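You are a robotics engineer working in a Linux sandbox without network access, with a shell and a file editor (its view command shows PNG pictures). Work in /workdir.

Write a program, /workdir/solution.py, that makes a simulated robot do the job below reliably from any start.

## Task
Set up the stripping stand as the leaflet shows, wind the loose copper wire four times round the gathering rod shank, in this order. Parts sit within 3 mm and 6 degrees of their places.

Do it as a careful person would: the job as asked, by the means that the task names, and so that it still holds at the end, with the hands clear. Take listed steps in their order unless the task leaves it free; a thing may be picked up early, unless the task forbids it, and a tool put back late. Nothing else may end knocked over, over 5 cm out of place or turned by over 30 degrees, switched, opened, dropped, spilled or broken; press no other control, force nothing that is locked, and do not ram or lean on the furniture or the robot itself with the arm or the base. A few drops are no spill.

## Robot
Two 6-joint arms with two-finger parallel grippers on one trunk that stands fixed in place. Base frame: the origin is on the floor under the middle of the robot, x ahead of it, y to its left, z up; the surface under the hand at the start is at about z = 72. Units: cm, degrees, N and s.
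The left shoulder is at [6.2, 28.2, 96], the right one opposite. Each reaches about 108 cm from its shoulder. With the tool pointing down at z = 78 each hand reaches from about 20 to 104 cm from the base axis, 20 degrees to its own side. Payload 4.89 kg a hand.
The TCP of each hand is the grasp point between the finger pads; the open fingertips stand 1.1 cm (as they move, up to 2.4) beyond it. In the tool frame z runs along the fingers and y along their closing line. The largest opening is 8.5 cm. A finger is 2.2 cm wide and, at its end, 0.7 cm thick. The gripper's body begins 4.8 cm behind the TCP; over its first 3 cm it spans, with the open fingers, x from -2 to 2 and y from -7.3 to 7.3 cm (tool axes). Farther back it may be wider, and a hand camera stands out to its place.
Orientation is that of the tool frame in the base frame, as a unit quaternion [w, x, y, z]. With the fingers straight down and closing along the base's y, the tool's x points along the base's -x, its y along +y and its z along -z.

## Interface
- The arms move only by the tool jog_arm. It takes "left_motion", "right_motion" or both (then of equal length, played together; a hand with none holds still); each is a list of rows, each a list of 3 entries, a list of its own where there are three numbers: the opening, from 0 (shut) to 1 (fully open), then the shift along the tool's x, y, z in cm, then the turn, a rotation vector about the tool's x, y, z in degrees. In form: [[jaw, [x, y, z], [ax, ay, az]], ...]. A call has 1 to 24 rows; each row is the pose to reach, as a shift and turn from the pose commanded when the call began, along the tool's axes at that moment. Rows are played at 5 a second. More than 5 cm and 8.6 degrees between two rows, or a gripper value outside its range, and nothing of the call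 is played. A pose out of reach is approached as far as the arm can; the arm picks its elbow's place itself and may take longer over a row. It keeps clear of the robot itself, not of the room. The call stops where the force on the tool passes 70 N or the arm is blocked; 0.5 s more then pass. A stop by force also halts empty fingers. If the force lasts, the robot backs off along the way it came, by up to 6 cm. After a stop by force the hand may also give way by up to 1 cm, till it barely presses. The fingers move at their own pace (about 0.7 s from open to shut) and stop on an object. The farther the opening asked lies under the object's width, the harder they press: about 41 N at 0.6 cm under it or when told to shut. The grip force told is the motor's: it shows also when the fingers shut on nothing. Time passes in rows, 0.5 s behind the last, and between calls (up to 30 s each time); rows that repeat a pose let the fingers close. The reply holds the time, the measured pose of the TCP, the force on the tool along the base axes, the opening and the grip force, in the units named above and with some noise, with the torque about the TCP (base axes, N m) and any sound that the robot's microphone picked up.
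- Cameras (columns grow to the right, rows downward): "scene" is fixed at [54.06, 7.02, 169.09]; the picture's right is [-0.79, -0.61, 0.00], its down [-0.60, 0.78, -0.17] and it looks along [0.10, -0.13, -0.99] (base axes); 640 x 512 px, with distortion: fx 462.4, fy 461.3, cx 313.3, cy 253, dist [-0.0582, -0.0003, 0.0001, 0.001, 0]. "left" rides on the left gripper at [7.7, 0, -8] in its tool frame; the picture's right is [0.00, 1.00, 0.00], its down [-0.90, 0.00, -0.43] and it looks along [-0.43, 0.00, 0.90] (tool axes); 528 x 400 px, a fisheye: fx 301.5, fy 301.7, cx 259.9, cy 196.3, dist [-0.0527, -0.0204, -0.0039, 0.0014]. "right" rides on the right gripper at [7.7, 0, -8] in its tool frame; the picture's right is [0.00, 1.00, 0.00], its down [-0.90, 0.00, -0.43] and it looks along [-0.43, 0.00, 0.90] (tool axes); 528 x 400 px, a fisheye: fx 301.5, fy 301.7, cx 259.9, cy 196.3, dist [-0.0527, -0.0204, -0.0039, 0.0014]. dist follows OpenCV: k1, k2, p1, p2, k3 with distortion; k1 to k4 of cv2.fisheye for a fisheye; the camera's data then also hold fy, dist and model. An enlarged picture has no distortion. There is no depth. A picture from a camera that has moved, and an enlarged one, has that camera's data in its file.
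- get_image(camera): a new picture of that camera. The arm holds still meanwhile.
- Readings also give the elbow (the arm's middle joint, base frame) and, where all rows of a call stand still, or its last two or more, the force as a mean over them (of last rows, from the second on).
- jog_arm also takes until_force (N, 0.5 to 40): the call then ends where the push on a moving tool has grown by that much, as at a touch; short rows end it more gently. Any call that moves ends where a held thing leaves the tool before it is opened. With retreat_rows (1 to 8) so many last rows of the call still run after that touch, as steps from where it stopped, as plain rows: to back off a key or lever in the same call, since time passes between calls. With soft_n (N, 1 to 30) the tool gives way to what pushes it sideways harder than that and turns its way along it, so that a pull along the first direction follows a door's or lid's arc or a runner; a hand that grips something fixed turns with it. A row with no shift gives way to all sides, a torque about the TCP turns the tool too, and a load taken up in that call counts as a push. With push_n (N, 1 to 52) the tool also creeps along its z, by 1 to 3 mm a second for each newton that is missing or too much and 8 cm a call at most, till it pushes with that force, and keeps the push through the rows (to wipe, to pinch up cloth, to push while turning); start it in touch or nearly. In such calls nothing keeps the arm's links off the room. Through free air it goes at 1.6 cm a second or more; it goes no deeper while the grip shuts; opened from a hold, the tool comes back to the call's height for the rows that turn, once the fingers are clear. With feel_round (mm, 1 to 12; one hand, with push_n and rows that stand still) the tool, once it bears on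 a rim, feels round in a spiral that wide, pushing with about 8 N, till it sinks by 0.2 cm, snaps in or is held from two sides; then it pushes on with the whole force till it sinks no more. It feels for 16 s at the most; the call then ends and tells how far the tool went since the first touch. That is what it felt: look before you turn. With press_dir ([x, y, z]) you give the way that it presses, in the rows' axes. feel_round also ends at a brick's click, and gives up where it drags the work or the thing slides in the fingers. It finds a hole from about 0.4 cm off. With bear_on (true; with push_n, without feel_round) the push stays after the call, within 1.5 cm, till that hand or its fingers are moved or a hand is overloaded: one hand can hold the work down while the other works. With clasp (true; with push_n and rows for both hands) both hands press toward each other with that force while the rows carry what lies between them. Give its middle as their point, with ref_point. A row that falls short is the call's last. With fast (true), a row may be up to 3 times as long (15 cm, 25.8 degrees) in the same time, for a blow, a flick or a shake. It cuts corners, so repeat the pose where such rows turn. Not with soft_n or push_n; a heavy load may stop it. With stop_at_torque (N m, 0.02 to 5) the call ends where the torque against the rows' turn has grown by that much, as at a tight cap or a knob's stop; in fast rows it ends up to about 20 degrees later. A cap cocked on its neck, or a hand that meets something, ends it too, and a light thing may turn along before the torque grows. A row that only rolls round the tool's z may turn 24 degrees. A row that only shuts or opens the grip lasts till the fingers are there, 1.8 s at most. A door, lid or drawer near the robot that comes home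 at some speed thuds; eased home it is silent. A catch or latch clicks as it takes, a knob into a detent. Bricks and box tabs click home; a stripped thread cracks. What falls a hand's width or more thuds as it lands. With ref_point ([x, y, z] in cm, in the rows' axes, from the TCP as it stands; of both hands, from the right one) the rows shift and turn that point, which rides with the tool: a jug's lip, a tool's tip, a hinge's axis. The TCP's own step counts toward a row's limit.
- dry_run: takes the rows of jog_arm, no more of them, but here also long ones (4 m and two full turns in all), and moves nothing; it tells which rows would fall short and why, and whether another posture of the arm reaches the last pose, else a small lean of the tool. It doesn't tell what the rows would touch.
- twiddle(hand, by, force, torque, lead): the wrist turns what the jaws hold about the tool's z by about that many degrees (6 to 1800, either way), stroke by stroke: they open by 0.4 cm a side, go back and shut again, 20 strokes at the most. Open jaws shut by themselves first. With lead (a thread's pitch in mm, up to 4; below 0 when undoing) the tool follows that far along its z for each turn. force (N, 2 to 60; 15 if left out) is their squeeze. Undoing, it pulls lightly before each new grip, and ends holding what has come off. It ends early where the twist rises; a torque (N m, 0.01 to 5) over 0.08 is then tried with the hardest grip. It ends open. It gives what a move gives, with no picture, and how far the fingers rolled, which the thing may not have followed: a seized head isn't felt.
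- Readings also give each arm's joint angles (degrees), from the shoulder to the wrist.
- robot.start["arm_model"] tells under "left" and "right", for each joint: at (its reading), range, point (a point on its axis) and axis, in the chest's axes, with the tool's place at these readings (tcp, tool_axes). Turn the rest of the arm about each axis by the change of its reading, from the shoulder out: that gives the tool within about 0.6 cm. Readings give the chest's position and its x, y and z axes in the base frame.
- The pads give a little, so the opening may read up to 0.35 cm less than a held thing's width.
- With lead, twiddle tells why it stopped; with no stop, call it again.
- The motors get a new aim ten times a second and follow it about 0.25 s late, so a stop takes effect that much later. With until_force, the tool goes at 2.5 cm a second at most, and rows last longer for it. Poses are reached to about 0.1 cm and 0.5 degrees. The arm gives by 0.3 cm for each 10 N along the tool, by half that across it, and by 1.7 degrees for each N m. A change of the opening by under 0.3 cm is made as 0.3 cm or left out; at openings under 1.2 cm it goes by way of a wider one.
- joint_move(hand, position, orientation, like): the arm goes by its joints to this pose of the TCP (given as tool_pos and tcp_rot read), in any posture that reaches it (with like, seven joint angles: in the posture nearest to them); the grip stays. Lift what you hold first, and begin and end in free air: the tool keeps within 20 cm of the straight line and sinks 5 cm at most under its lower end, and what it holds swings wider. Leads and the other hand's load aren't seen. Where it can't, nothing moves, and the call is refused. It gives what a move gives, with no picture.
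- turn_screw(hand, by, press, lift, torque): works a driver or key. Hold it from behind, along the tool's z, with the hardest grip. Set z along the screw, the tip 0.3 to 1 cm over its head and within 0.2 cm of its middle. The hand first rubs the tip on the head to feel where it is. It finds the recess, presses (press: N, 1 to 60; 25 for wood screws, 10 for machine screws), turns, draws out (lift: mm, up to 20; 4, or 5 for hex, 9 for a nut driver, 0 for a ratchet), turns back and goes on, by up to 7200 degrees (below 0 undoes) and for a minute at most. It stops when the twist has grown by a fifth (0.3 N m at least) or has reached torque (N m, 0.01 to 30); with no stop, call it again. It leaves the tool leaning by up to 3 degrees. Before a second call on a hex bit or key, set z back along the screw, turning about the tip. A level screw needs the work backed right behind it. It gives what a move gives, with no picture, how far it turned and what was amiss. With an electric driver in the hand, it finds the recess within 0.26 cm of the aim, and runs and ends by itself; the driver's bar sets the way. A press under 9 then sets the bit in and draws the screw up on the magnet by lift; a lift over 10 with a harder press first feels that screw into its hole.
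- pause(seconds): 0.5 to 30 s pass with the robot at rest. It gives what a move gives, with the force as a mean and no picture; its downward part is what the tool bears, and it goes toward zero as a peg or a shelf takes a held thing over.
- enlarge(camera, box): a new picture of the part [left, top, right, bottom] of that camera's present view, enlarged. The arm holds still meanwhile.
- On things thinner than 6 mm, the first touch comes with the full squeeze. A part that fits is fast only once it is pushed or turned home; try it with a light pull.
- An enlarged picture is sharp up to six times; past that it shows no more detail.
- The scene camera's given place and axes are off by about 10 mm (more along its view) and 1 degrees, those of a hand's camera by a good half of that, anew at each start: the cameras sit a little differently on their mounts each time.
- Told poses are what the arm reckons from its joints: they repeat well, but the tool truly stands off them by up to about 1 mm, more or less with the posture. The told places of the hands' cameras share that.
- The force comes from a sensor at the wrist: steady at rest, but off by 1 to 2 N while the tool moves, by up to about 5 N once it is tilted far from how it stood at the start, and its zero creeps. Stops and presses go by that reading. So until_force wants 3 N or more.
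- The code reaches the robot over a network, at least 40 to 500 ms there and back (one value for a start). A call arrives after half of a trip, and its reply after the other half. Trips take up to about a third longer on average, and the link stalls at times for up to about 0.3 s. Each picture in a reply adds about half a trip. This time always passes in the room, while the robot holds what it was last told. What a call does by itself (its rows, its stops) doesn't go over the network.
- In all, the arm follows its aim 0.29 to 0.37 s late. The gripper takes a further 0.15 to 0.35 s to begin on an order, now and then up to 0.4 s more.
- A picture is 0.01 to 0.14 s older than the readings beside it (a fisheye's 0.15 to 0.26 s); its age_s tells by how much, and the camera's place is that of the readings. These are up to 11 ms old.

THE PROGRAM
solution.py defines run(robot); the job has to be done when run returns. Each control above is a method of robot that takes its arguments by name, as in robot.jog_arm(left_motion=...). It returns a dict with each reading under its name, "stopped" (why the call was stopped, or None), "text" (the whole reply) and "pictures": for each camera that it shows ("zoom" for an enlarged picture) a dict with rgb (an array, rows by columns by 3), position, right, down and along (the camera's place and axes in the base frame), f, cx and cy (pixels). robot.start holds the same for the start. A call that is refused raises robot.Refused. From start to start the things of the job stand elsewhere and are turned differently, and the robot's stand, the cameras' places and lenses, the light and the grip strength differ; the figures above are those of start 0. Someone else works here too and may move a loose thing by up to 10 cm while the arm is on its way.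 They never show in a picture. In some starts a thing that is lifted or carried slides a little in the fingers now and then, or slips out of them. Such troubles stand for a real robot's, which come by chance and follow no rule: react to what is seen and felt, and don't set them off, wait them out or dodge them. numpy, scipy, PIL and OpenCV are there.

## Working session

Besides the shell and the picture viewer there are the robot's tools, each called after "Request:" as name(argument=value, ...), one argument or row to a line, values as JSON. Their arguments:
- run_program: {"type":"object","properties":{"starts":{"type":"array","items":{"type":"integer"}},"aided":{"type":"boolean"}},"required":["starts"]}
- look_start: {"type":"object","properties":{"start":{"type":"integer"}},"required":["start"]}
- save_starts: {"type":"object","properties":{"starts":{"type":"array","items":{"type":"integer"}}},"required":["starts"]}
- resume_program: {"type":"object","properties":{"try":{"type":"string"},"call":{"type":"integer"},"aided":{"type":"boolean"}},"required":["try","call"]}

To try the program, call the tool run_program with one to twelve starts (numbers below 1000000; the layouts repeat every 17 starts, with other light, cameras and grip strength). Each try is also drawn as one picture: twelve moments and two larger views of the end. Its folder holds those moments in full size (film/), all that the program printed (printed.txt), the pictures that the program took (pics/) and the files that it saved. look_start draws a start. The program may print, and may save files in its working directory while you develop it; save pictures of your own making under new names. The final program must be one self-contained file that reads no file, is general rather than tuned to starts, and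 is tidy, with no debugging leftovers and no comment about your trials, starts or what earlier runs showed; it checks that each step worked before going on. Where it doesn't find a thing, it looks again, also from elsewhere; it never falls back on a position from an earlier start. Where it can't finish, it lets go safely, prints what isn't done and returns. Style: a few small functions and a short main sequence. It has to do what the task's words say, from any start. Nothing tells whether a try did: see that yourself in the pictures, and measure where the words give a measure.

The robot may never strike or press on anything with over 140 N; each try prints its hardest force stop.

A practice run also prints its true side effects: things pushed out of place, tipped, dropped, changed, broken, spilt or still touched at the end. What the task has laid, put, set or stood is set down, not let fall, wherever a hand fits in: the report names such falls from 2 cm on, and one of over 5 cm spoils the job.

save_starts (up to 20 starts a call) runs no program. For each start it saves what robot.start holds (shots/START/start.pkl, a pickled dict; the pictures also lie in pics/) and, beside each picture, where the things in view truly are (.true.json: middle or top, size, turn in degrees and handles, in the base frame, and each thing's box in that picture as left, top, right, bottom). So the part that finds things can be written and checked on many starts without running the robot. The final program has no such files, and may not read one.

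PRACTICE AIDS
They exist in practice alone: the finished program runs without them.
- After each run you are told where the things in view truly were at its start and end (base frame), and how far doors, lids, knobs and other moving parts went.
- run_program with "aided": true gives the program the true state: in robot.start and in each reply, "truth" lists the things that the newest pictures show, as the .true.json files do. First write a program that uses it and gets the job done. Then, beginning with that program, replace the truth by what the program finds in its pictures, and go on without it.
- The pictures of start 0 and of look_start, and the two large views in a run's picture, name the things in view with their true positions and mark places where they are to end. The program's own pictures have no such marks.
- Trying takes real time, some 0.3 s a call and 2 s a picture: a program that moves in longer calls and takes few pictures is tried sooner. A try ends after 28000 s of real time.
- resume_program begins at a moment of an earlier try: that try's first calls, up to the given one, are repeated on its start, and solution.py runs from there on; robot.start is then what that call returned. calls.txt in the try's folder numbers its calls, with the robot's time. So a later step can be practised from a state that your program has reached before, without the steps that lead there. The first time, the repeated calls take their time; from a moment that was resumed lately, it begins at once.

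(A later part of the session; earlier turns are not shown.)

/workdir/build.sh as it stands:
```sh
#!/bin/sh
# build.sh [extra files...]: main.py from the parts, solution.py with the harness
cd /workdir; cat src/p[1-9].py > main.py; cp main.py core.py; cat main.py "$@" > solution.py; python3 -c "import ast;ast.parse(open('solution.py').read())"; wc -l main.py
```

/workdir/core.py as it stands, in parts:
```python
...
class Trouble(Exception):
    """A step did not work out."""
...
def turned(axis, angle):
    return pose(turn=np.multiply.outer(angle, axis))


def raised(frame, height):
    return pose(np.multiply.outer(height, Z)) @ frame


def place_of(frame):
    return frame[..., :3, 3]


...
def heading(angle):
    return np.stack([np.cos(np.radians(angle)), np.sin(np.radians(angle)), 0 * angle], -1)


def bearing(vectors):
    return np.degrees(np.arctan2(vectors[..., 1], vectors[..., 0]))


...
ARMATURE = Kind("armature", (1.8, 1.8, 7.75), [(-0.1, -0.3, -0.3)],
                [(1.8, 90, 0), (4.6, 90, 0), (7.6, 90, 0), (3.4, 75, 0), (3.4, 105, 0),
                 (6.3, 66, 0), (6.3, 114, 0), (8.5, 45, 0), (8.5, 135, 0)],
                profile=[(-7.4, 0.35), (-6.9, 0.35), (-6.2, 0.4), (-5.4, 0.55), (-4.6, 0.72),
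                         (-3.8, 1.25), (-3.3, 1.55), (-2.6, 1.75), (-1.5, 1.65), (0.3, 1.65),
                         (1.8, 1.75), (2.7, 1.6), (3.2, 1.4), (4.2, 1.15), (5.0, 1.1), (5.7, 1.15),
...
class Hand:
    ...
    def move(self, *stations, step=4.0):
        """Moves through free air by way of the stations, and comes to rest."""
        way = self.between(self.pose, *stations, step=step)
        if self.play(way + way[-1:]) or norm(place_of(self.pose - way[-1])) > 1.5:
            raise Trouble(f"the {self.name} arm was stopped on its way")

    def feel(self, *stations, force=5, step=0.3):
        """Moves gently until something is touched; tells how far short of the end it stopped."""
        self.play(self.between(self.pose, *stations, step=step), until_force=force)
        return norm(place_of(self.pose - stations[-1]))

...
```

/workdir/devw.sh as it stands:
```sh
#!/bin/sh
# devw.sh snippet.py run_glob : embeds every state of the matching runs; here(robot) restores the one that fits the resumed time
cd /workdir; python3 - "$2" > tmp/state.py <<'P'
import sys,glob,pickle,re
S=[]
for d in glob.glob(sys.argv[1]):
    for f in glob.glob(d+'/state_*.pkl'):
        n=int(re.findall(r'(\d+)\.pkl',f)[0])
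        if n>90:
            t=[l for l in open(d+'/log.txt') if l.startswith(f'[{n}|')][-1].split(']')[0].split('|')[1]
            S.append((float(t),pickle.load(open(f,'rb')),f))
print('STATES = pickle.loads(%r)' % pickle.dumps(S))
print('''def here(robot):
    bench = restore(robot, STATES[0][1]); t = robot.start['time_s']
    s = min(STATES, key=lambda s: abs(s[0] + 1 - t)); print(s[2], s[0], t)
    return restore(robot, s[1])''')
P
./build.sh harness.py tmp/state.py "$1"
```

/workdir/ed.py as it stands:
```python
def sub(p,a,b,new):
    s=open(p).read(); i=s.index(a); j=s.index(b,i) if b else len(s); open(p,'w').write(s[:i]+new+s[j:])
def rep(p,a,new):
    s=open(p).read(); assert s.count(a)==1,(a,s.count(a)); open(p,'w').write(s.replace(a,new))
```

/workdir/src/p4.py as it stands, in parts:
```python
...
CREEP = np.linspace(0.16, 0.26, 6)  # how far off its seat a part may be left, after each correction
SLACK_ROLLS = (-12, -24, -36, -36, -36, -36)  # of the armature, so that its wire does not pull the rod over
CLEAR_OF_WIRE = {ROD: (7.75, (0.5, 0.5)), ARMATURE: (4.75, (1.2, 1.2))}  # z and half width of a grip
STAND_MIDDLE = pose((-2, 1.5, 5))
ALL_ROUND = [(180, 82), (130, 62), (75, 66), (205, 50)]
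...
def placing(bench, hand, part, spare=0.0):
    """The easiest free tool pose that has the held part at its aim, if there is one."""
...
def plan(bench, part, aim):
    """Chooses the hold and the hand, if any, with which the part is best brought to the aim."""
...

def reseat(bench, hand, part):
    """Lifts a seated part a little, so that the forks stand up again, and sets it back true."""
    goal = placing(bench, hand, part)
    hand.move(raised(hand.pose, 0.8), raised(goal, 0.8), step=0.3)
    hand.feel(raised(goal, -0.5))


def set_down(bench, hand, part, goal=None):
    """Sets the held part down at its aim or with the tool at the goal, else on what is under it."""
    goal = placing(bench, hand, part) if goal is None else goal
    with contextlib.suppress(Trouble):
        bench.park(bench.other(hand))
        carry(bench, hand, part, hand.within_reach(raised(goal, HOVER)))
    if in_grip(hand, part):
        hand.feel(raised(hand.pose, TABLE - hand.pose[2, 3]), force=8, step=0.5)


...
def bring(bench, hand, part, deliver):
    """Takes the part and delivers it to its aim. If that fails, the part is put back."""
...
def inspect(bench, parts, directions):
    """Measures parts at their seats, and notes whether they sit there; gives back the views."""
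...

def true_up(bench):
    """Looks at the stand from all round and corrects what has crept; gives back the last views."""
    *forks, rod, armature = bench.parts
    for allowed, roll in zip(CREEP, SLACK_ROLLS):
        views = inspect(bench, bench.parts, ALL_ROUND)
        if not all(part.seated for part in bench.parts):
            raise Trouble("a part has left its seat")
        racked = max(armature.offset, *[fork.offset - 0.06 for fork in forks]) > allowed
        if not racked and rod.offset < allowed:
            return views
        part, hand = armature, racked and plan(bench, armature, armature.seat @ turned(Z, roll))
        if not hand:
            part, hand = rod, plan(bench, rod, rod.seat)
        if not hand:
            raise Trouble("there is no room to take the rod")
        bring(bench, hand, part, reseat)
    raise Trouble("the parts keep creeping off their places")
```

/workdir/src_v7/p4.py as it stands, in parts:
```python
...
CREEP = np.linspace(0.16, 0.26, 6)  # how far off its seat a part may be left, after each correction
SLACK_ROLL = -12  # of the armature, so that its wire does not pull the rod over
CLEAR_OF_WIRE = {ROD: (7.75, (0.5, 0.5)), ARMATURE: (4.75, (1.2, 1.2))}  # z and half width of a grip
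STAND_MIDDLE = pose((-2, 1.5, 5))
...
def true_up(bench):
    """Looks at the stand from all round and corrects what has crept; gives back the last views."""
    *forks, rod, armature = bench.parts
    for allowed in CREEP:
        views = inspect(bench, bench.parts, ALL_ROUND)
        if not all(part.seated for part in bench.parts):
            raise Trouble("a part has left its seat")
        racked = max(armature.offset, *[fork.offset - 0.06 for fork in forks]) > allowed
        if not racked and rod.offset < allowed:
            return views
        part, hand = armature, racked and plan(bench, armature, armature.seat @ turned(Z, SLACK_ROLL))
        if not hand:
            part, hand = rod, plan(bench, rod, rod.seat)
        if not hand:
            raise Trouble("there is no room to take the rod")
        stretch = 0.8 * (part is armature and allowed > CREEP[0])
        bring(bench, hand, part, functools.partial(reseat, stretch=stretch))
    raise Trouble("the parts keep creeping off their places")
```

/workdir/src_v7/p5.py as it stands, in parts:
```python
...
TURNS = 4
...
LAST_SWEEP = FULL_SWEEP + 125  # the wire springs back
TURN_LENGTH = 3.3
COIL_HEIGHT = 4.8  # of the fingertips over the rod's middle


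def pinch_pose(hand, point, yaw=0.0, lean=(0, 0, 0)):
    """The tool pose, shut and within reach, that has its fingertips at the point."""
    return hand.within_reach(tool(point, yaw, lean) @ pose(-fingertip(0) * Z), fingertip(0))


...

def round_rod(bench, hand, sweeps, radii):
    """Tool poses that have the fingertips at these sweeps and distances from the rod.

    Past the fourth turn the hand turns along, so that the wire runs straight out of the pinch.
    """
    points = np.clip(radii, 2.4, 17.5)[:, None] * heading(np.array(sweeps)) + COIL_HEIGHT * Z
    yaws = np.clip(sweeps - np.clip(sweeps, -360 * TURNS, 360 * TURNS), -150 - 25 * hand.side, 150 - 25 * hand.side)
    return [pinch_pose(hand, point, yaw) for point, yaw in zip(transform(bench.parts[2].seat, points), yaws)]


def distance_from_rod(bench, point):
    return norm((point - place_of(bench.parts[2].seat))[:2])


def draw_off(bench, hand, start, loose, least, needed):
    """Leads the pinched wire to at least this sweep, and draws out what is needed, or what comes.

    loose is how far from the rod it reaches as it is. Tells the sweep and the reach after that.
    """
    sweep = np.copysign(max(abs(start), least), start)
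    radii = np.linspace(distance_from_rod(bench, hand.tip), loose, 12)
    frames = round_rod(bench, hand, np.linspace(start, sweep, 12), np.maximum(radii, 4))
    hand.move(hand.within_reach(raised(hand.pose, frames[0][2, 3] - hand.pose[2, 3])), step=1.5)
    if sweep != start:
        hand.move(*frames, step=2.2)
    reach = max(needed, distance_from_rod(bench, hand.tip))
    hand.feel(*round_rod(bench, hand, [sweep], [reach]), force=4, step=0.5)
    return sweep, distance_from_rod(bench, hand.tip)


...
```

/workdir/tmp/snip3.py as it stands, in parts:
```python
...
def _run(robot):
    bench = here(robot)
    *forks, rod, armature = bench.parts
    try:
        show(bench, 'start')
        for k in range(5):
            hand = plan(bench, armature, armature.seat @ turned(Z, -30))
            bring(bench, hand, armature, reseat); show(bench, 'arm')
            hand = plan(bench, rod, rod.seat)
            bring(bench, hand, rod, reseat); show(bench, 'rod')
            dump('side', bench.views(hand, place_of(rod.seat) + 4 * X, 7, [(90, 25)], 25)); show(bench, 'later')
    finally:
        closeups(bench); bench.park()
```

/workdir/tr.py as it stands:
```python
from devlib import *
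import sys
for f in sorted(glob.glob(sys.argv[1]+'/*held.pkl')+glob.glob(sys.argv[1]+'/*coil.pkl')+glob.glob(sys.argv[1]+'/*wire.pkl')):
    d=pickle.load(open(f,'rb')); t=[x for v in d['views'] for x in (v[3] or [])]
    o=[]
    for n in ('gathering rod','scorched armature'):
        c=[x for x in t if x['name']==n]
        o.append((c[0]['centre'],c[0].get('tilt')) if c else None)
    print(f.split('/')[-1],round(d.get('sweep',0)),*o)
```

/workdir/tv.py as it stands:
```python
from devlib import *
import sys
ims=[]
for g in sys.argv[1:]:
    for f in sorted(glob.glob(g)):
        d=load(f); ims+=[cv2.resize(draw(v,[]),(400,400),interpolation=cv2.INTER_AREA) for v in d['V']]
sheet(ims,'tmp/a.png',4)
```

View /workdir/tmp/a.png

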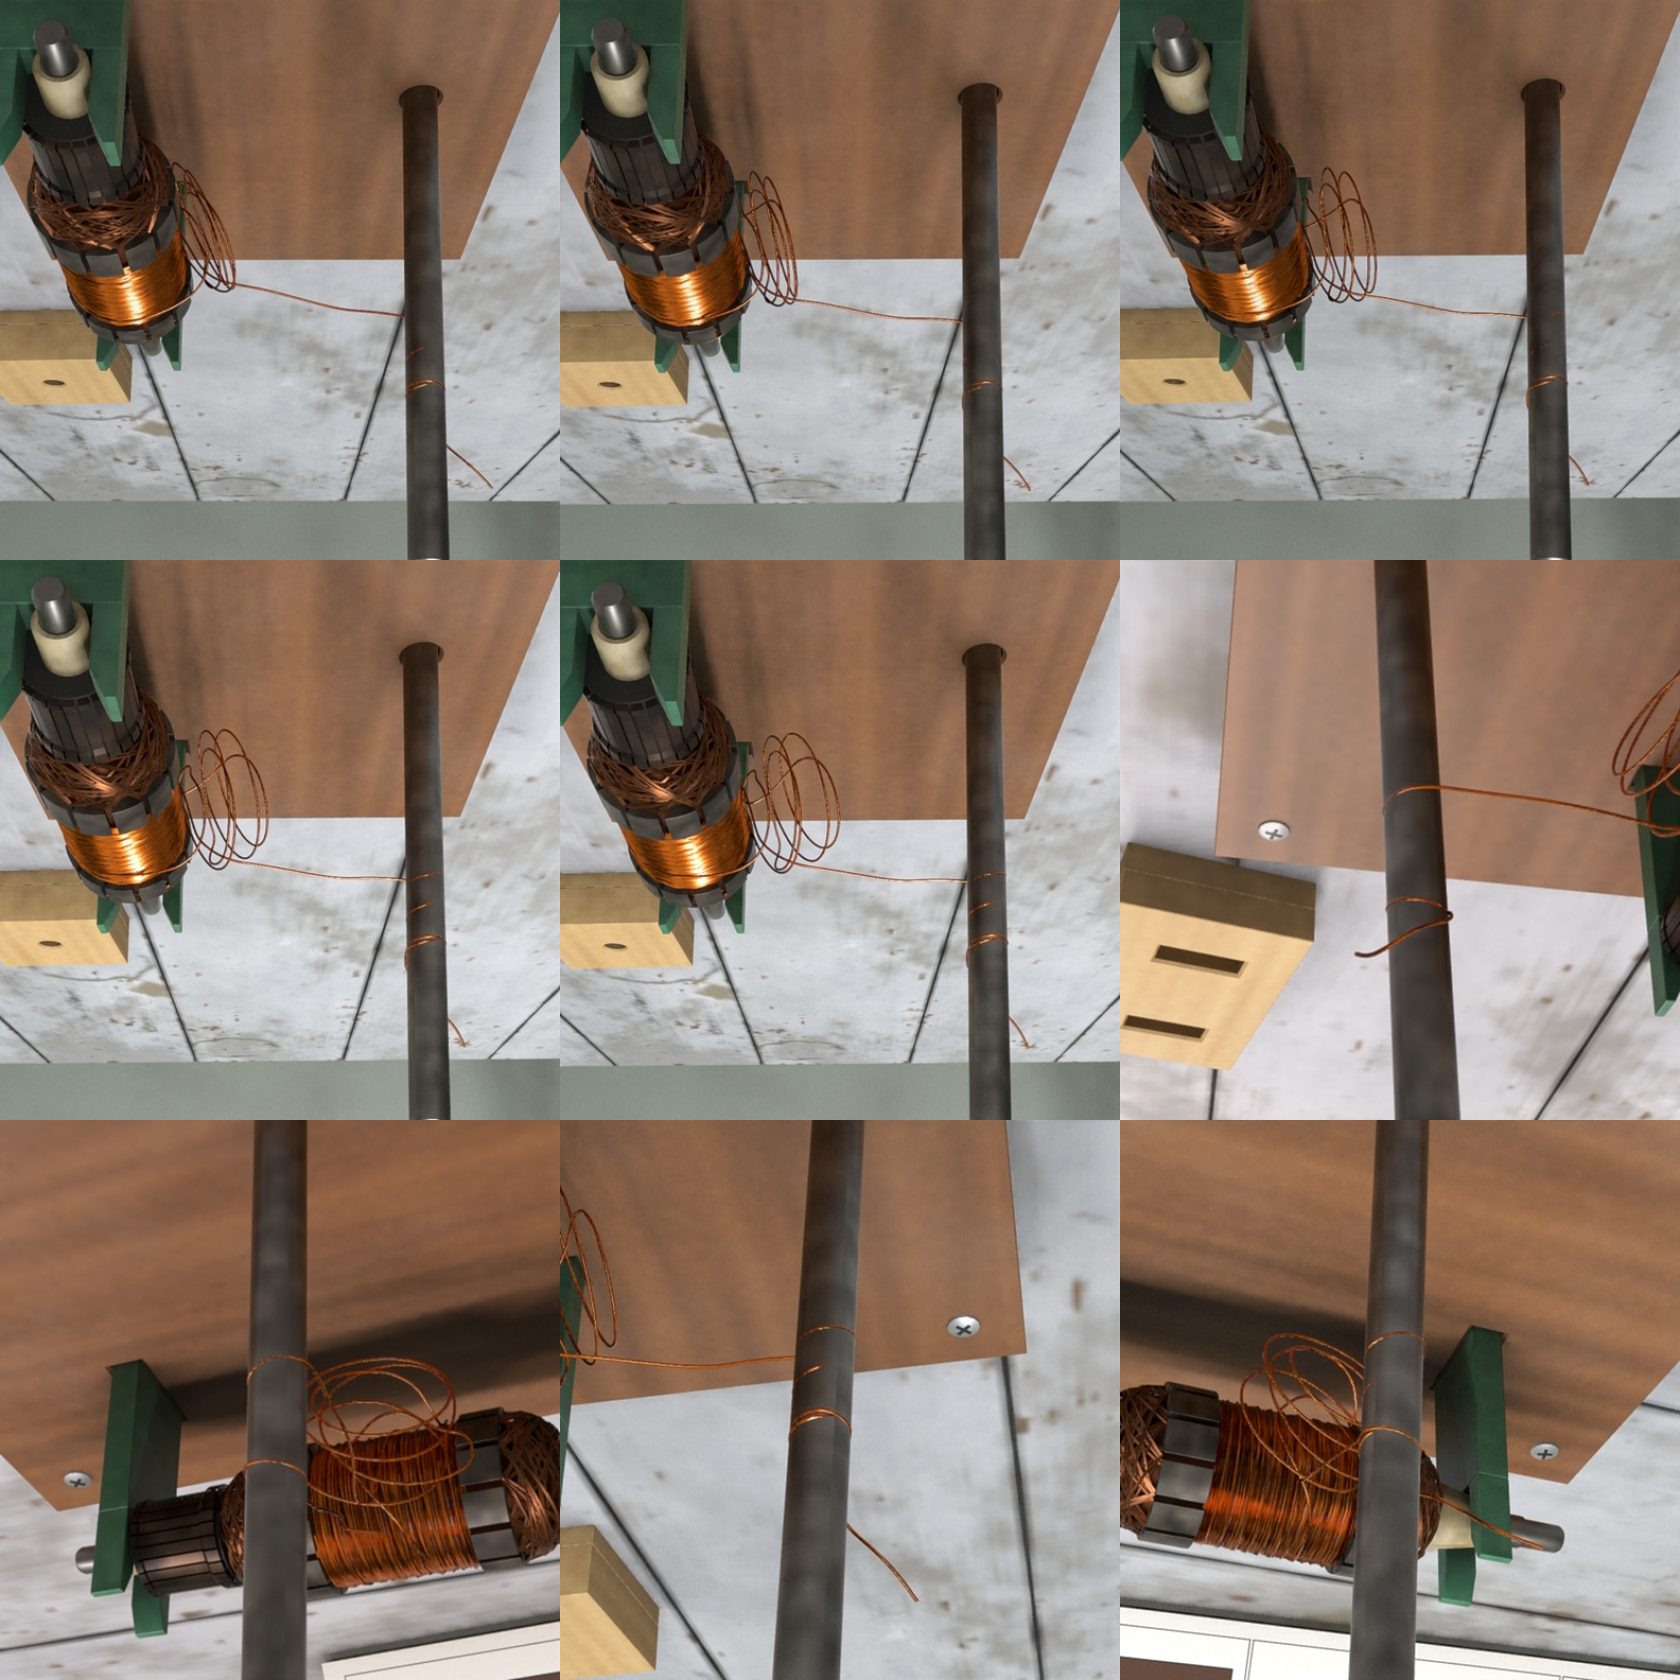

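```bash
cd /workdir && python3 - <<'E'
from ed import *
p='src/p4.py'
rep(p,"SLACK_ROLLS = (-12, -24, -36, -36, -36, -36)  # of the armature, so that its wire does not pull the rod over","SLACK_ROLL = -12  # of the armature, so that its wire does not pull the rod over\nPAY_OUT = 20  # the rod is turned back by this much if the wire still pulls it over")
rep(p,"ARMATURE: (4.75,","ARMATURE: (4.55,")
rep(p,"for allowed, roll in zip(CREEP, SLACK_ROLLS):","for allowed in CREEP:")
rep(p,"turned(Z, roll))\n        if not hand","turned(Z, SLACK_ROLL))\n        if not hand")
rep(p,"            part, hand = rod, plan(bench, rod, rod.seat)\n","            back = -PAY_OUT * np.sign(bench.sweep) * (allowed > CREEP[1])\n            part, hand = rod, plan(bench, rod, rod.seat @ turned(Z, back))\n")
p='src/p5.py'
sub(p,"def round_rod(","def distance_from_rod",'''def round_rod(bench, hand, sweeps, radii):
    """Tool poses that have the fingertips at these sweeps and distances from the rod.

    Past the fourth turn the hand turns along, so that the wire runs straight out of the pinch
    and the fingers, with their edges toward the rod, can come nearer to it.
    """
    rod, sweeps = bench.parts[2].seat, np.array(sweeps)
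    yaws = np.clip(sweeps - np.clip(sweeps, -360 * TURNS, 360 * TURNS), -150 - 25 * hand.side, 150 - 25 * hand.side)
    outward = heading(sweeps + bearing(rod[:3, 0]))
    nearest = 1.65 / np.maximum(abs((outward * heading(yaws)).sum(1)), 0.69)
    points = place_of(rod) + np.clip(radii, nearest, 17.5)[:, None] * outward + COIL_HEIGHT * Z
    return [pinch_pose(hand, point, yaw) for point, yaw in zip(points, yaws)]


''')
E
./devw.sh tmp/snip2.py 'runs/033_start62'
```

```text
1147 main.py
```

Request:
resume_program(
  try="runs/033_start62",
  call=146,
  aided=true,
)

```text
start 62: the program ran to its end; ended at 1529 s after 455 calls; force stops 0; side effects: none; picture: runs/045_start62/film.png
truly, at the start (base frame, cm): stand fork middle [75.4, -22.7, 77.2], turned -101.0 degrees; stand fork middle [74.5, -27.6, 77.2], turned -101.0 degrees; gathering rod middle [95.1, 20.4, 80.5], turned -88.0 degrees; scorched armature middle [74.5, 11.9, 73.8], turned 48.0 degrees; loose copper wire middle [72.4, 10.3, 73.6]; gathering rod shank top [95.1, 20.4, 80.5], turned -88.0 degrees; slotted block middle [75.0, -25.2, 73.1], turned -101.0 degrees
truly, at the end (base frame, cm): stand fork middle [87.3, 0.8, 77.0], turned -90.0 degrees; stand fork middle [87.3, -10.9, 77.0], turned -90.0 degrees; gathering rod middle [79.0, -4.1, 80.6], turned -169.0 degrees; scorched armature middle [87.3, -4.6, 79.6], turned -90.0 degrees; loose copper wire middle [84.1, -3.4, 79.7]; gathering rod shank top [79.0, -4.1, 80.6], turned -23.0 degrees; slotted block middle [75.1, -25.3, 73.1], turned -102.0 degrees
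runs/033_start62/state_146.pkl 362.0 362.9
[23|415] * seen 0.07,-0.05 0.10,-0.02 0.02,0.04 0.05,0.04 true -0.00,0.06 0.10,-0.02
[48|484] * trace1 len 18.0 sweep 21..52 tip [ 8.9 11.4 -1.3]
[55|511] * drawn start 54 loose 11.1 -> [200.   14.8] [1.1, 0.0, -0.1]
[98|668] * seen -0.07,0.12 0.14,-0.17 0.30,-0.24 -0.30,-0.29 true 0.30,-0.24 -0.30,-0.32
[129|743] * seen 0.11,-0.04 0.11,0.01 0.31,-0.18 -0.06,-0.07 true 0.30,-0.14 -0.00,-0.12
[159|814] * seen 0.11,-0.05 0.12,-0.05 0.34,-0.02 -0.12,-0.20 true 0.30,0.06 -0.00,-0.22
[190|889] * seen 0.14,-0.04 0.15,0.01 0.26,-0.15 -0.04,0.03 true 0.30,-0.14 -0.00,-0.02
[220|961] * seen 0.13,-0.04 0.14,-0.08 0.28,-0.14 -0.07,-0.18 true 0.30,-0.14 -0.00,-0.22
[250|1032] * seen 0.13,-0.03 0.13,-0.08 0.20,-0.07 -0.12,-0.24 true 0.20,-0.04 -0.10,-0.22
Trouble: the parts keep creeping off their places.
[291|1127] * seen 0.10,-0.03 0.10,-0.01 0.27,-0.22 -0.07,-0.06 true 0.30,-0.24 -0.00,-0.12
[321|1198] * seen 0.14,0.02 0.13,-0.14 0.20,-0.10 -0.14,-0.27 true 0.20,-0.04 -0.10,-0.22
[352|1272] * seen 0.10,-0.02 0.14,-0.03 0.27,-0.15 -0.08,-0.07 true 0.30,-0.14 -0.00,-0.12
[382|1344] * seen 0.10,-0.01 0.14,-0.12 0.04,-0.07 -0.08,-0.21 true -0.00,-0.04 -0.10,-0.22
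[413|1418] * seen 0.12,-0.06 0.17,-0.11 0.16,-0.11 -0.09,-0.25 true 0.20,-0.04 -0.00,-0.32
[444|1492] * seen 0.09,-0.03 0.16,-0.07 0.17,-0.08 -0.09,-0.14 true 0.20,-0.04 -0.00,-0.12
[444|1492] * trace20 len 1.75 sweep 1511..1538 tip [-0.2  1.9  5. ]
wound
[455|1529] end real 1427s pictures 138
```

```bash
cd /workdir && sed -i 's/turned(Z, -30)/turned(Z, 15)/; s/range(5)/range(4)/' tmp/snip3.py && ./devw.sh tmp/snip3.py 'runs/037_start62'; for d in runs/033_*; do echo $d; grep -E "seen|plan|trace|drawn" $d/log.txt | sed -n '/drawn/,$p' | cut -c1-110 | head -9; done
```

```text
1147 main.py
runs/033_start53
[158|377] * drawn start -266 loose 9.5 -> [-266.5   16.6] [0.4, -1.8, -1.6]
[200|535] * seen 0.12,0.05 0.03,-0.13 0.38,0.08 0.11,-0.31 true 0.29,0.19 0.19,-0.31
[200|535] plan right w 3.6 pick yaw 90 lean [ 0.  0. -0.] place yaw 90 lean [-0. 12.  0.] 0.0s
[230|603] * seen 0.08,-0.00 0.04,0.02 0.04,-0.02 -0.04,-0.08 true -0.01,0.09 -0.01,-0.01
[230|603] * trace38 len 6.75 sweep -1544..-1553 tip [-0.7 -1.7  6.7]
runs/033_start54
[156|445] * drawn start -266 loose 9.5 -> [-265.8   16.6] [0.2, -0.8, -0.4]
[197|614] * seen 0.06,0.13 0.08,-0.11 0.34,0.03 0.07,-0.24 true 0.29,0.03 0.09,-0.27
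[197|614] plan left w 3.6 pick yaw -90 lean [ 0.  0. -0.] place yaw -90 lean [ 0. 12. -0.] 0.0s
[226|691] * seen 0.07,-0.05 0.04,0.05 0.00,0.04 -0.05,0.02 true -0.01,0.03 -0.01,0.03
[226|691] * trace36 len 7.0 sweep -1537..-1546 tip [-0.4 -1.4  6.8]
runs/033_start56
[178|477] * drawn start -270 loose 9.7 -> [-269.6   16.6] [-0.1, -1.6, -0.2]
[220|646] * seen 0.08,0.14 0.05,-0.12 0.22,0.23 -0.01,-0.31 true 0.22,0.20 0.11,-0.37
[220|646] plan left w 3.6 pick yaw -89 lean [-0. -1.  0.] place yaw -90 lean [-0. 12.  0.] 0.0s
[249|718] * seen 0.14,-0.07 0.07,0.02 0.24,-0.00 -0.09,-0.05 true 0.32,-0.00 0.01,-0.07
[249|718] plan left w 1.0 pick yaw -30 lean [-0.  2.  0.] place yaw -30 lean [-0.  0.  0.] 0.0s
[278|788] * seen 0.14,-0.06 0.08,0.03 0.23,0.01 -0.13,-0.06 true 0.32,-0.10 0.01,-0.07
[278|788] plan left w 1.0 pick yaw -29 lean [ 0.  2. -0.] place yaw -30 lean [-0.  0.  0.] 0.0s
[307|857] * seen 0.14,-0.08 0.09,0.03 0.13,0.06 -0.11,-0.05 true 0.12,-0.00 0.01,-0.07
[307|857] * trace37 len 5.5 sweep -1559..-1559 tip [-1.  -1.9  6.2]
runs/033_start57
[150|411] * drawn start 50 loose 3.6 -> [200.   14.3] [1.4, 0.4, -0.1]
[190|560] * seen 0.08,0.07 0.04,-0.02 0.20,-0.27 -0.15,-0.16 true 0.17,-0.29 -0.13,-0.22
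[190|560] plan right w 3.6 pick yaw 90 lean [ 1. -1.  0.] place yaw 90 lean [-0. 12.  0.] 0.0s
[220|634] * seen 0.07,-0.02 0.02,-0.01 -0.31,-0.09 -0.15,-0.16! true -0.33,-0.19 -4.23,-1.32
[236|679] plan right w 3.6 pick yaw 139 lean [ 4.  5. -0.] place yaw 90 lean [ 6. -0.  0.] 0.0s
[277|785] * seen 0.08,-0.04 0.05,-0.00 -0.29,-0.11 -0.14,-0.12 true -0.33,-0.19 -0.13,-0.12
[277|785] plan right w 3.6 pick yaw 89 lean [ 0.  0. -0.] place yaw 90 lean [-0. 12.  0.] 0.0s
[307|859] * seen 0.10,-0.01 0.03,-0.05 -0.28,-0.11 -0.15,-0.15 true -0.33,-0.19 -0.13,-0.22
[307|859] plan right w 3.6 pick yaw 89 lean [ 0. -0.  0.] place yaw 90 lean [-0. 12.  0.] 0.0s
runs/033_start58
[150|396] * drawn start -265 loose 9.2 -> [-265.4   16.6] [-0.6, -1.2, 0.4]
[192|564] * seen 0.06,0.04 0.09,-0.14 0.31,0.24 0.12,-0.32 true 0.39,0.19 0.29,-0.38
[192|564] plan left w 3.6 pick yaw -90 lean [-13.  -0.   0.] place yaw -89 lean [-12.  12.   0.] 0.0s
[222|637] * seen 0.09,0.02 0.07,0.06 0.04,-0.01 -0.07,-0.05 true 0.09,-0.01 -0.01,-0.18
[222|637] * trace34 len 6.75 sweep -1552..-1553 tip [-0.6 -1.4  6.8]
runs/033_start60
[188|535] * drawn start -273 loose 9.7 -> [-272.9   16.5] [0.1, -3.2, 0.1]
[230|698] * seen 0.04,0.14 0.00,-0.14 0.31,0.18 -0.00,-0.25 true 0.34,0.11 0.04,-0.33
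[230|698] plan right w 3.6 pick yaw 91 lean [ 6. -0.  0.] place yaw 89 lean [ 6. 12. -0.] 0.0s
[260|771] * seen -0.03,-0.03 0.03,-0.01 0.09,0.01 0.01,-0.05 true 0.14,0.01 0.04,-0.03
[260|771] * trace38 len 6.25 sweep -1539..-1552 tip [-0.7 -1.6  6.6]
runs/033_start61
[149|386] * drawn start -274 loose 10.9 -> [-274.3   16.4] [0.1, -2.2, -0.8]
[191|549] * seen 0.06,0.13 0.07,-0.10 0.21,0.27 0.04,-0.30 true 0.14,0.30 0.04,-0.38
[191|549] plan left w 3.6 pick yaw -89 lean [ 0. -1.  0.] place yaw -90 lean [ 0. 12. -0.] 0.0s
[220|618] * seen 0.10,-0.05 0.08,0.02 0.13,0.01 0.04,-0.08 true 0.04,0.00 0.04,-0.18
[220|618] * trace34 len 5.0 sweep -1555..-1567 tip [-1.4 -1.9  5.8]
runs/033_start62
[179|463] * drawn start 58 loose 9.9 -> [200.   14.1] [0.9, 0.7, -1.1]
[219|599] * seen 0.14,0.06 0.10,-0.12 0.30,-0.03 -0.18,-0.27 true 0.30,-0.04 -0.10,-0.32
[219|599] plan right w 3.6 pick yaw 90 lean [30.  0. -0.] place yaw 87 lean [30. 11. -0.] 0.0s
[251|676] * seen 0.08,-0.05 0.14,-0.01 0.33,0.01 -0.07,0.22 true 0.30,0.06 -0.00,0.18
[251|676] plan right w 3.6 pick yaw 89 lean [30. -1.  0.] place yaw 87 lean [30. 11. -0.] 0.0s
[283|753] * seen 0.08,-0.11 0.17,-0.01 0.23,-0.04 -0.03,0.05 true 0.20,-0.04 -0.00,-0.02
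[283|753] plan right w 1.0 pick yaw 14 lean [-0.  2.  0.] place yaw 15 lean [ 0.  0. -0.] 0.0s
[313|824] * seen 0.11,-0.06 0.14,-0.04 0.04,-0.01 -0.07,0.07 true -0.00,-0.04 -0.10,-0.02
[344|907] * seen 0.09,-0.05 0.12,-0.05 0.04,-0.02 -0.06,0.05 true -0.00,-0.04 -0.10,-0.02
runs/033_start65
[151|450] * drawn start -267 loose 9.8 -> [-267.4   16.6] [-0.4, -1.7, 0.2]
[193|630] * seen 0.03,0.11 0.09,-0.13 0.36,0.06 -0.01,-0.31 true 0.28,0.16 -0.02,-0.35
[193|630] plan right w 3.6 pick yaw 91 lean [-0.  0.  0.] place yaw 90 lean [ 0. 12. -0.] 0.0s
[223|713] * seen 0.08,-0.03 0.09,0.07 0.09,-0.05 -0.07,-0.02 true 0.08,-0.04 -0.02,-0.05
[223|713] * trace36 len 6.25 sweep -1545..-1553 tip [-0.7 -1.6  6.5]
runs/033_start67
[153|372] * drawn start -275 loose 10.7 -> [-274.7   16.5] [-0.4, -2.0, -0.2]
[195|531] * seen 0.09,0.11 0.10,-0.17 0.32,0.10 -0.04,-0.31 true 0.36,0.15 0.06,-0.30
[195|531] plan right w 3.6 pick yaw 91 lean [ 6. -0.  0.] place yaw 89 lean [ 6. 12. -0.] 0.0s
[225|600] * seen 0.12,-0.05 0.10,0.02 0.01,0.02 -0.06,-0.04 true 0.06,0.05 0.06,-0.10
[225|600] * trace36 len 5.75 sweep -1555..-1561 tip [-1.4 -2.2  5.9]
```

Request:
resume_program(
  try="runs/037_start62",
  call=244,
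  aided=true,
)

```text
start 62: the program ran to its end; ended at 880 s after 112 calls; force stops 0; side effects: none; picture: runs/046_start62/film.png
truly, at the start (base frame, cm): stand fork middle [75.4, -22.7, 77.2], turned -101.0 degrees; stand fork middle [74.5, -27.6, 77.2], turned -101.0 degrees; gathering rod middle [95.1, 20.4, 80.5], turned -88.0 degrees; scorched armature middle [74.5, 11.9, 73.8], turned 48.0 degrees; loose copper wire middle [72.4, 10.3, 73.6]; gathering rod shank top [95.1, 20.4, 80.5], turned -88.0 degrees; slotted block middle [75.0, -25.2, 73.1], turned -101.0 degrees
truly, at the end (base frame, cm): stand fork middle [87.3, 0.9, 77.0], turned -90.0 degrees; stand fork middle [87.3, -10.9, 77.0], turned -90.0 degrees; gathering rod middle [79.1, -4.1, 80.6], turned -84.0 degrees; scorched armature middle [87.2, -4.7, 79.6], turned -90.0 degrees; loose copper wire middle [84.3, -3.7, 79.7]; gathering rod shank top [79.1, -4.1, 80.6], turned -12.0 degrees; slotted block middle [75.1, -25.3, 73.1], turned -102.0 degrees
runs/037_start62/state_98.pkl 667.0 667.9
[3|669] * start 0.30,-0.24/3 -0.10,-0.22/152
[14|690] * arm 0.30,-0.14/3 -0.00,-0.12/140
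[24|709] * rod 0.30,0.06/3 -0.10,-0.22/142
[28|716] * later 0.30,0.06/3 -0.10,-0.22/142
[38|733] * arm 0.30,-0.04/3 -0.00,-0.02/131
[48|752] * rod 0.30,0.06/3 -0.10,-0.22/139
[52|759] * later 0.30,0.06/3 -0.10,-0.22/139
[62|776] * arm 0.30,-0.04/3 -0.00,-0.02/126
[72|795] * rod 0.30,0.06/3 -0.10,-0.22/128
[76|802] * later 0.30,0.06/3 -0.10,-0.22/128
[86|820] * arm 0.30,-0.04/3 -0.00,-0.12/117
[96|839] * rod 0.30,-0.04/3 -0.10,-0.22/124
[100|846] * later 0.30,-0.04/3 -0.10,-0.22/124
[112|880] end real 201s pictures 16
```

```bash
cd /workdir && for d in runs/037_start62 runs/045_start62 runs/033_start62 runs/039_start57; do echo $d; sed -n '/pinch/,/seen/p' $d/log.txt | cut -c1-130 | grep -v "feel.*short 0.[01]. .* 0.0$" | tail -16; grep feel $d/log.txt | grep " 0.0$" | tail -1; done; python3 tr.py runs/045_start62;  python3 tv.py 'runs/045_start62/*held.pkl' 'runs/045_start62/*coil.pkl'
```

```text
runs/037_start62
[51|498]   pinch right 1.0 from tip, yaw -7 lean [ 5. -8.  0.]
[55|509]   feel right short 2.32 [0.5, -0.1, 0.3] 0.0
[55|509] * drawn start 54 loose 11.1 -> [200.   14.8] [0.5, -0.1, 0.3]
[57|517]   held True 120 [  0.1 -14.1   4.8] [ 0. -0.  0.] [-0.1, 1.0, -0.4]
[60|536]   held True 300 [-0.1 12.5  4.8] [-0.  0.  0.] [0.8, -0.5, 0.2]
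[63|552]   held True 480 [  0.  -10.9   4.8] [ 0. -0.  0.] [-0.2, 0.3, 0.2]
[66|567]   held True 660 [0.  9.3 4.9] [ 0. -0.  0.] [0.2, -0.8, -0.3]
[68|579]   held True 840 [-0.1 -7.6  4.7] [-0.  0.  0.] [-0.3, -0.4, 0.0]
[70|589]   held True 1020 [0.  5.9 4.9] [ 0. -0.  0.] [0.5, -0.9, 0.5]
[72|597]   held True 1200 [ 0.  -4.3  4.8] [ 0.  0. -0.] [-0.5, -0.4, 0.2]
[98|667] * seen 0.06,0.11 0.14,-0.03 0.27,-0.25 -0.17,-0.19 true 0.30,-0.24 -0.10,-0.22
[74|609]   feel right short 0.07 [2.0, 0.6, -1.2] 0.0
runs/045_start62
[51|500]   pinch right 1.0 from tip, yaw -8 lean [ 6. -7.  0.]
[55|511]   feel right short 2.35 [1.1, 0.0, -0.1] 0.0
[55|511] * drawn start 54 loose 11.1 -> [200.   14.8] [1.1, 0.0, -0.1]
[57|519]   held True 120 [  0.1 -14.1   4.8] [-0.  0.  0.] [-0.2, 0.8, -0.5]
[60|538]   held True 300 [-0.  12.5  4.8] [-0. -0.  0.] [0.6, -0.9, -0.4]
[63|554]   held True 480 [  0.  -10.8   4.8] [-0.  0.  0.] [-0.3, 0.6, 0.0]
[66|569]   held True 660 [0.  9.2 4.8] [ 0. -0.  0.] [0.4, -0.9, -0.4]
[68|581]   held True 840 [ 0.  -7.5  4.9] [-0.  0.  0.] [0.2, 0.3, 0.7]
[70|591]   held True 1020 [0.  5.9 4.7] [ 0. -0.  0.] [0.3, -0.3, 0.4]
[72|599]   held True 1200 [-0.  -4.2  4.8] [ 0. -0.  0.] [-0.9, 0.5, 0.0]
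[98|668] * seen -0.07,0.12 0.14,-0.17 0.30,-0.24 -0.30,-0.29 true 0.30,-0.24 -0.30,-0.32
[74|610]   feel right short 0.08 [1.6, 0.7, -0.1] 0.0
runs/033_start62
[175|451]   pinch left 2.0 from tip, yaw -1 lean [-0.  8.  0.]
[179|463]   feel left short 3.07 [0.9, 0.7, -1.1] 0.0
[179|463] * drawn start 58 loose 9.9 -> [200.   14.1] [0.9, 0.7, -1.1]
[181|470]   held True 120 [  0.1 -13.5   4.8] [-6. -7.  0.] [-0.3, 1.3, -0.5]
[184|488]   held True 300 [ 0.  11.8  4.7] [ 0. -0.  0.] [0.5, -0.1, -0.8]
[187|503]   held True 480 [  0.  -10.1   4.8] [-3. -4.  0.] [-0.5, 1.2, -0.7]
[190|517]   held True 660 [-0.   8.5  4.8] [ 0. -0.  0.] [0.4, -0.1, -0.4]
[192|528]   held True 840 [-0.  -6.8  4.8] [-0. -1.  0.] [-1.1, 0.9, -0.8]
[194|537]   held True 1020 [0.  5.1 4.8] [-0. -0.  0.] [0.2, 0.8, -1.0]
[219|599] * seen 0.14,0.06 0.10,-0.12 0.30,-0.03 -0.18,-0.27 true 0.30,-0.04 -0.10,-0.32
[380|1015]   pinch left 0.5 from tip, yaw 61 lean [-39.  21.   0.]
[382|1020]   feel left short 0.83 [-0.1, 0.6, 0.0] 0.0
[382|1020] * drawn start 1473 loose -0.7 -> [1472.7    4.3] [-0.1, 0.6, 0.0]
[406|1075] * seen 0.09,-0.04 0.16,-0.03 0.33,-0.05 -0.13,-0.13 true 0.40,-0.04 -0.10,-0.22
[384|1026]   feel left short 0.04 [1.2, 2.7, 0.0] 0.0
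runs/039_start57
[25|450]   pinch right 7.0 from tip, yaw 52 lean [-20.   9.   0.]
[29|461] * drawn start 50 loose 7.0 -> [110.   9.] [1.3, -0.8, -0.2]
[51|515] * seen 0.06,-0.08 0.10,-0.05 0.03,0.04 -0.03,0.05 true -0.03,0.01 -0.03,-0.02
[54|535]   pinch right 1.0 from tip, yaw -71 lean [42. 15. -0.]
[58|547] * drawn start 29 loose 15.8 -> [200.   17.1] [1.5, 0.9, -0.6]
[60|556]   held True 120 [ -0.1 -16.5   4.7] [ 0. -0.  0.] [0.1, 0.7, -0.2]
[63|579]   held True 300 [ 0.  14.8  4.8] [-0. -0.  0.] [0.4, 0.3, -0.3]
[66|599]   held True 480 [  0.  -13.2   4.8] [-0.  0.  0.] [0.0, 0.4, 0.0]
[69|617]   held True 660 [ 0.  11.5  4.8] [-0.  0.  0.] [0.3, 0.4, -0.3]
[72|633]   held True 840 [-0.1 -9.8  4.8] [ 0.  0. -0.] [0.3, 0.3, -0.1]
[75|647]   held True 1020 [0.  8.2 4.8] [-0. -0.  0.] [0.9, -0.4, -0.4]
[77|658]   held True 1200 [-0.1 -6.6  4.7] [ 0. -0.  0.] [0.4, 0.4, 0.1]
[102|729] * seen 0.05,0.12 0.10,-0.11 -0.03,-0.35 0.02,-0.28 true -0.13,-0.39 0.07,-0.32
[79|673]   feel right short 0.03 [0.6, 0.7, -0.1] 0.0
f001_wire.pkl 0 ([78.8, -4.0, 80.5], 0) ([87.4, -4.5, 79.6], 1)
f002_held.pkl 120 ([78.9, -4.4, 80.6], 3) ([87.2, -4.8, 79.6], 129)
f003_held.pkl 300 ([79.2, -4.0, 80.6], 3) ([87.1, -4.8, 79.6], 126)
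f004_held.pkl 480 ([79.1, -4.3, 80.6], 3) ([87.0, -4.8, 79.6], 123)
f005_held.pkl 660 ([79.1, -3.7, 80.6], 3) ([87.0, -4.8, 79.6], 126)
f006_held.pkl 840 ([79.1, -4.3, 80.6], 3) ([87.0, -4.8, 79.6], 124)
f007_held.pkl 1020 ([79.1, -3.7, 80.6], 3) ([87.0, -4.8, 79.6], 124)
f008_held.pkl 1200 ([79.2, -4.1, 80.6], 3) ([87.0, -4.8, 79.6], 124)
f020_wire.pkl 1485 ([79.0, -4.1, 80.6], 2) ([87.3, -4.6, 79.6], 161)
f021_coil.pkl 0 ([79.0, -4.1, 80.6], 2) ([87.3, -4.6, 79.6], 161)
```

View /workdir/tmp/a.png

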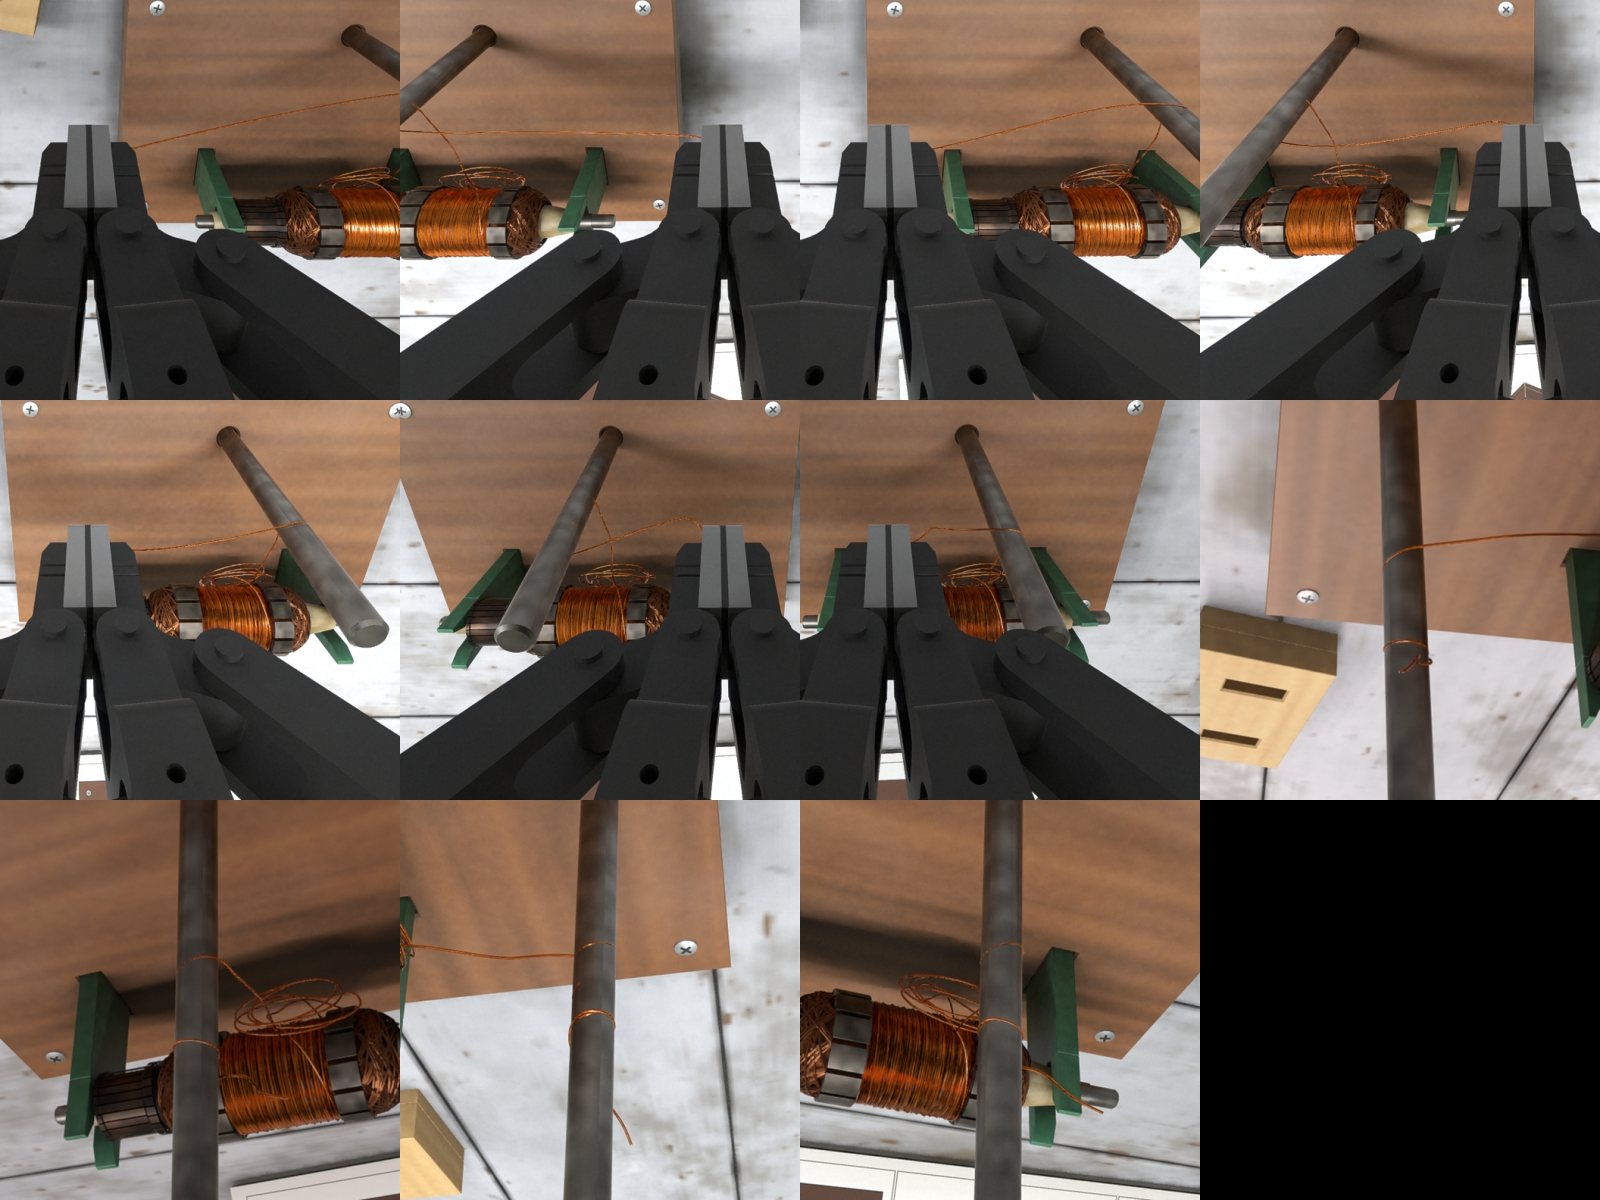

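```bash
cd /workdir && python3 - <<'E'
from ed import *
p='src/p4.py'
sub(p,"def reseat(","def set_down(",'''def reseat(bench, hand, part):
    """Lifts a seated part a little, so that the forks stand up again, and sets it back true."""
    goal, lift = placing(bench, hand, part), 0.8 if part.kind is ARMATURE else 0.25
    hand.move(raised(hand.pose, lift), raised(goal, lift), step=0.3)
    hand.feel(raised(goal, -0.5))


''')
sub(p,"def true_up(",None,'''def true_up(bench):
    """Looks at the stand from all round and corrects what has crept; gives back the last views.

    A taut wire pulls the rod over, so first the armature and later the rod is turned to give slack.
    """
    *forks, rod, armature = bench.parts
    turns = {armature: SLACK_ROLL, rod: 0}
    for allowed in CREEP:
        views = inspect(bench, bench.parts, ALL_ROUND)
        if not all(part.seated for part in bench.parts):
            raise Trouble("a part has left its seat")
        racked = max(armature.offset, *[fork.offset - 0.06 for fork in forks]) > allowed
        if not racked and rod.offset < allowed:
            return views
        part, hand = armature, racked and plan(bench, armature, armature.seat @ turned(Z, turns[armature]))
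        if not hand:
            part, hand = rod, plan(bench, rod, rod.seat @ turned(Z, turns[rod]))
        if not hand:
            raise Trouble("there is no room to take the rod")
        bring(bench, hand, part, reseat)
        turns[part] = -PAY_OUT * np.sign(bench.sweep) * (part is rod)
    raise Trouble("the parts keep creeping off their places")
''')
rep(p,"SLACK_ROLL = -12  # of the armature, so that its wire does not pull the rod over\nPAY_OUT = 20  # the rod is turned back by this much if the wire still pulls it over","SLACK_ROLL, PAY_OUT = -12, 20  # turns of the armature and of the rod that slacken the wire")
p='src/p5.py'
rep(p,'''    hand.feel(*round_rod(bench, hand, [sweep], [reach]), force=4, step=0.5)
    return sweep, distance_from_rod(bench, hand.tip)
''','''    short = hand.feel(*round_rod(bench, hand, [sweep], [reach]), force=4, step=0.5)
    return sweep, distance_from_rod(bench, hand.tip) - min(short, STRETCH)
''')
rep(p,"TURN_LENGTH = 3.3\n","TURN_LENGTH = 3.3\nSTRETCH = 0.8  # of a wire that is pulled till no more comes\n")
E
./devw.sh tmp/snip2.py 'runs/033_start62'
```

```text
1151 main.py
```

Request:
resume_program(
  try="runs/033_start62",
  call=146,
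  aided=true,
)

```text
start 62: the program ran to its end; ended at 897 s after 204 calls; force stops 0; side effects: none; picture: runs/047_start62/film.png
truly, at the start (base frame, cm): stand fork middle [75.4, -22.7, 77.2], turned -101.0 degrees; stand fork middle [74.5, -27.6, 77.2], turned -101.0 degrees; gathering rod middle [95.1, 20.4, 80.5], turned -88.0 degrees; scorched armature middle [74.5, 11.9, 73.8], turned 48.0 degrees; loose copper wire middle [72.4, 10.3, 73.6]; gathering rod shank top [95.1, 20.4, 80.5], turned -88.0 degrees; slotted block middle [75.0, -25.2, 73.1], turned -101.0 degrees
truly, at the end (base frame, cm): stand fork middle [87.3, 0.8, 77.0], turned -90.0 degrees; stand fork middle [87.3, -10.9, 77.0], turned -90.0 degrees; gathering rod middle [79.0, -4.1, 80.6], turned -122.0 degrees; scorched armature middle [87.2, -4.6, 79.6], turned -90.0 degrees; loose copper wire middle [84.3, -3.5, 79.8]; gathering rod shank top [79.0, -4.1, 80.6], turned -21.0 degrees; slotted block middle [75.1, -25.3, 73.1], turned -102.0 degrees
runs/033_start62/state_146.pkl 362.0 362.9
[23|415] * seen 0.07,-0.04 0.11,-0.03 0.03,0.05 0.04,0.03 true -0.00,0.06 0.10,-0.02
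[48|481] * trace1 len 18.0 sweep 21..52 tip [ 8.9 11.4 -1.2]
[55|505] * drawn start 54 loose 11.1 -> [200.  13.] [0.4, 0.8, 0.2]
Trouble: the wire is not in the fingers.
[102|647] * seen 0.11,0.12 0.15,-0.17 0.25,-0.15 -0.16,-0.29 true 0.20,-0.14 -0.10,-0.32
[133|721] * seen 0.12,-0.04 0.16,0.03 0.31,-0.17 -0.08,-0.09 true 0.30,-0.14 -0.00,-0.12
[163|790] * seen 0.12,-0.03 0.16,0.00 0.27,-0.18 -0.11,-0.13 true 0.30,-0.14 -0.10,-0.12
[193|861] * seen 0.11,-0.03 0.15,-0.00 0.14,-0.06 -0.08,-0.11 true 0.20,-0.04 -0.10,-0.12
[193|861] * trace11 len 2.75 sweep 1076..1128 tip [1.4 1.6 4.2]
Trouble: there is no room to pinch the wire.
    def persist(bench, step, tries): return _persist(bench, step, min(tries, 12))
                                            ~~~~~~~~^^^^^^^^^^^^^^^^^^^^^^^^^^^^^
  File "solution.py", line 1137, in persist
    raise Trouble(f"gave up after {tries} tries")
<run_path>.Trouble: gave up after 2 tries

[204|897] end real 501s pictures 65
```

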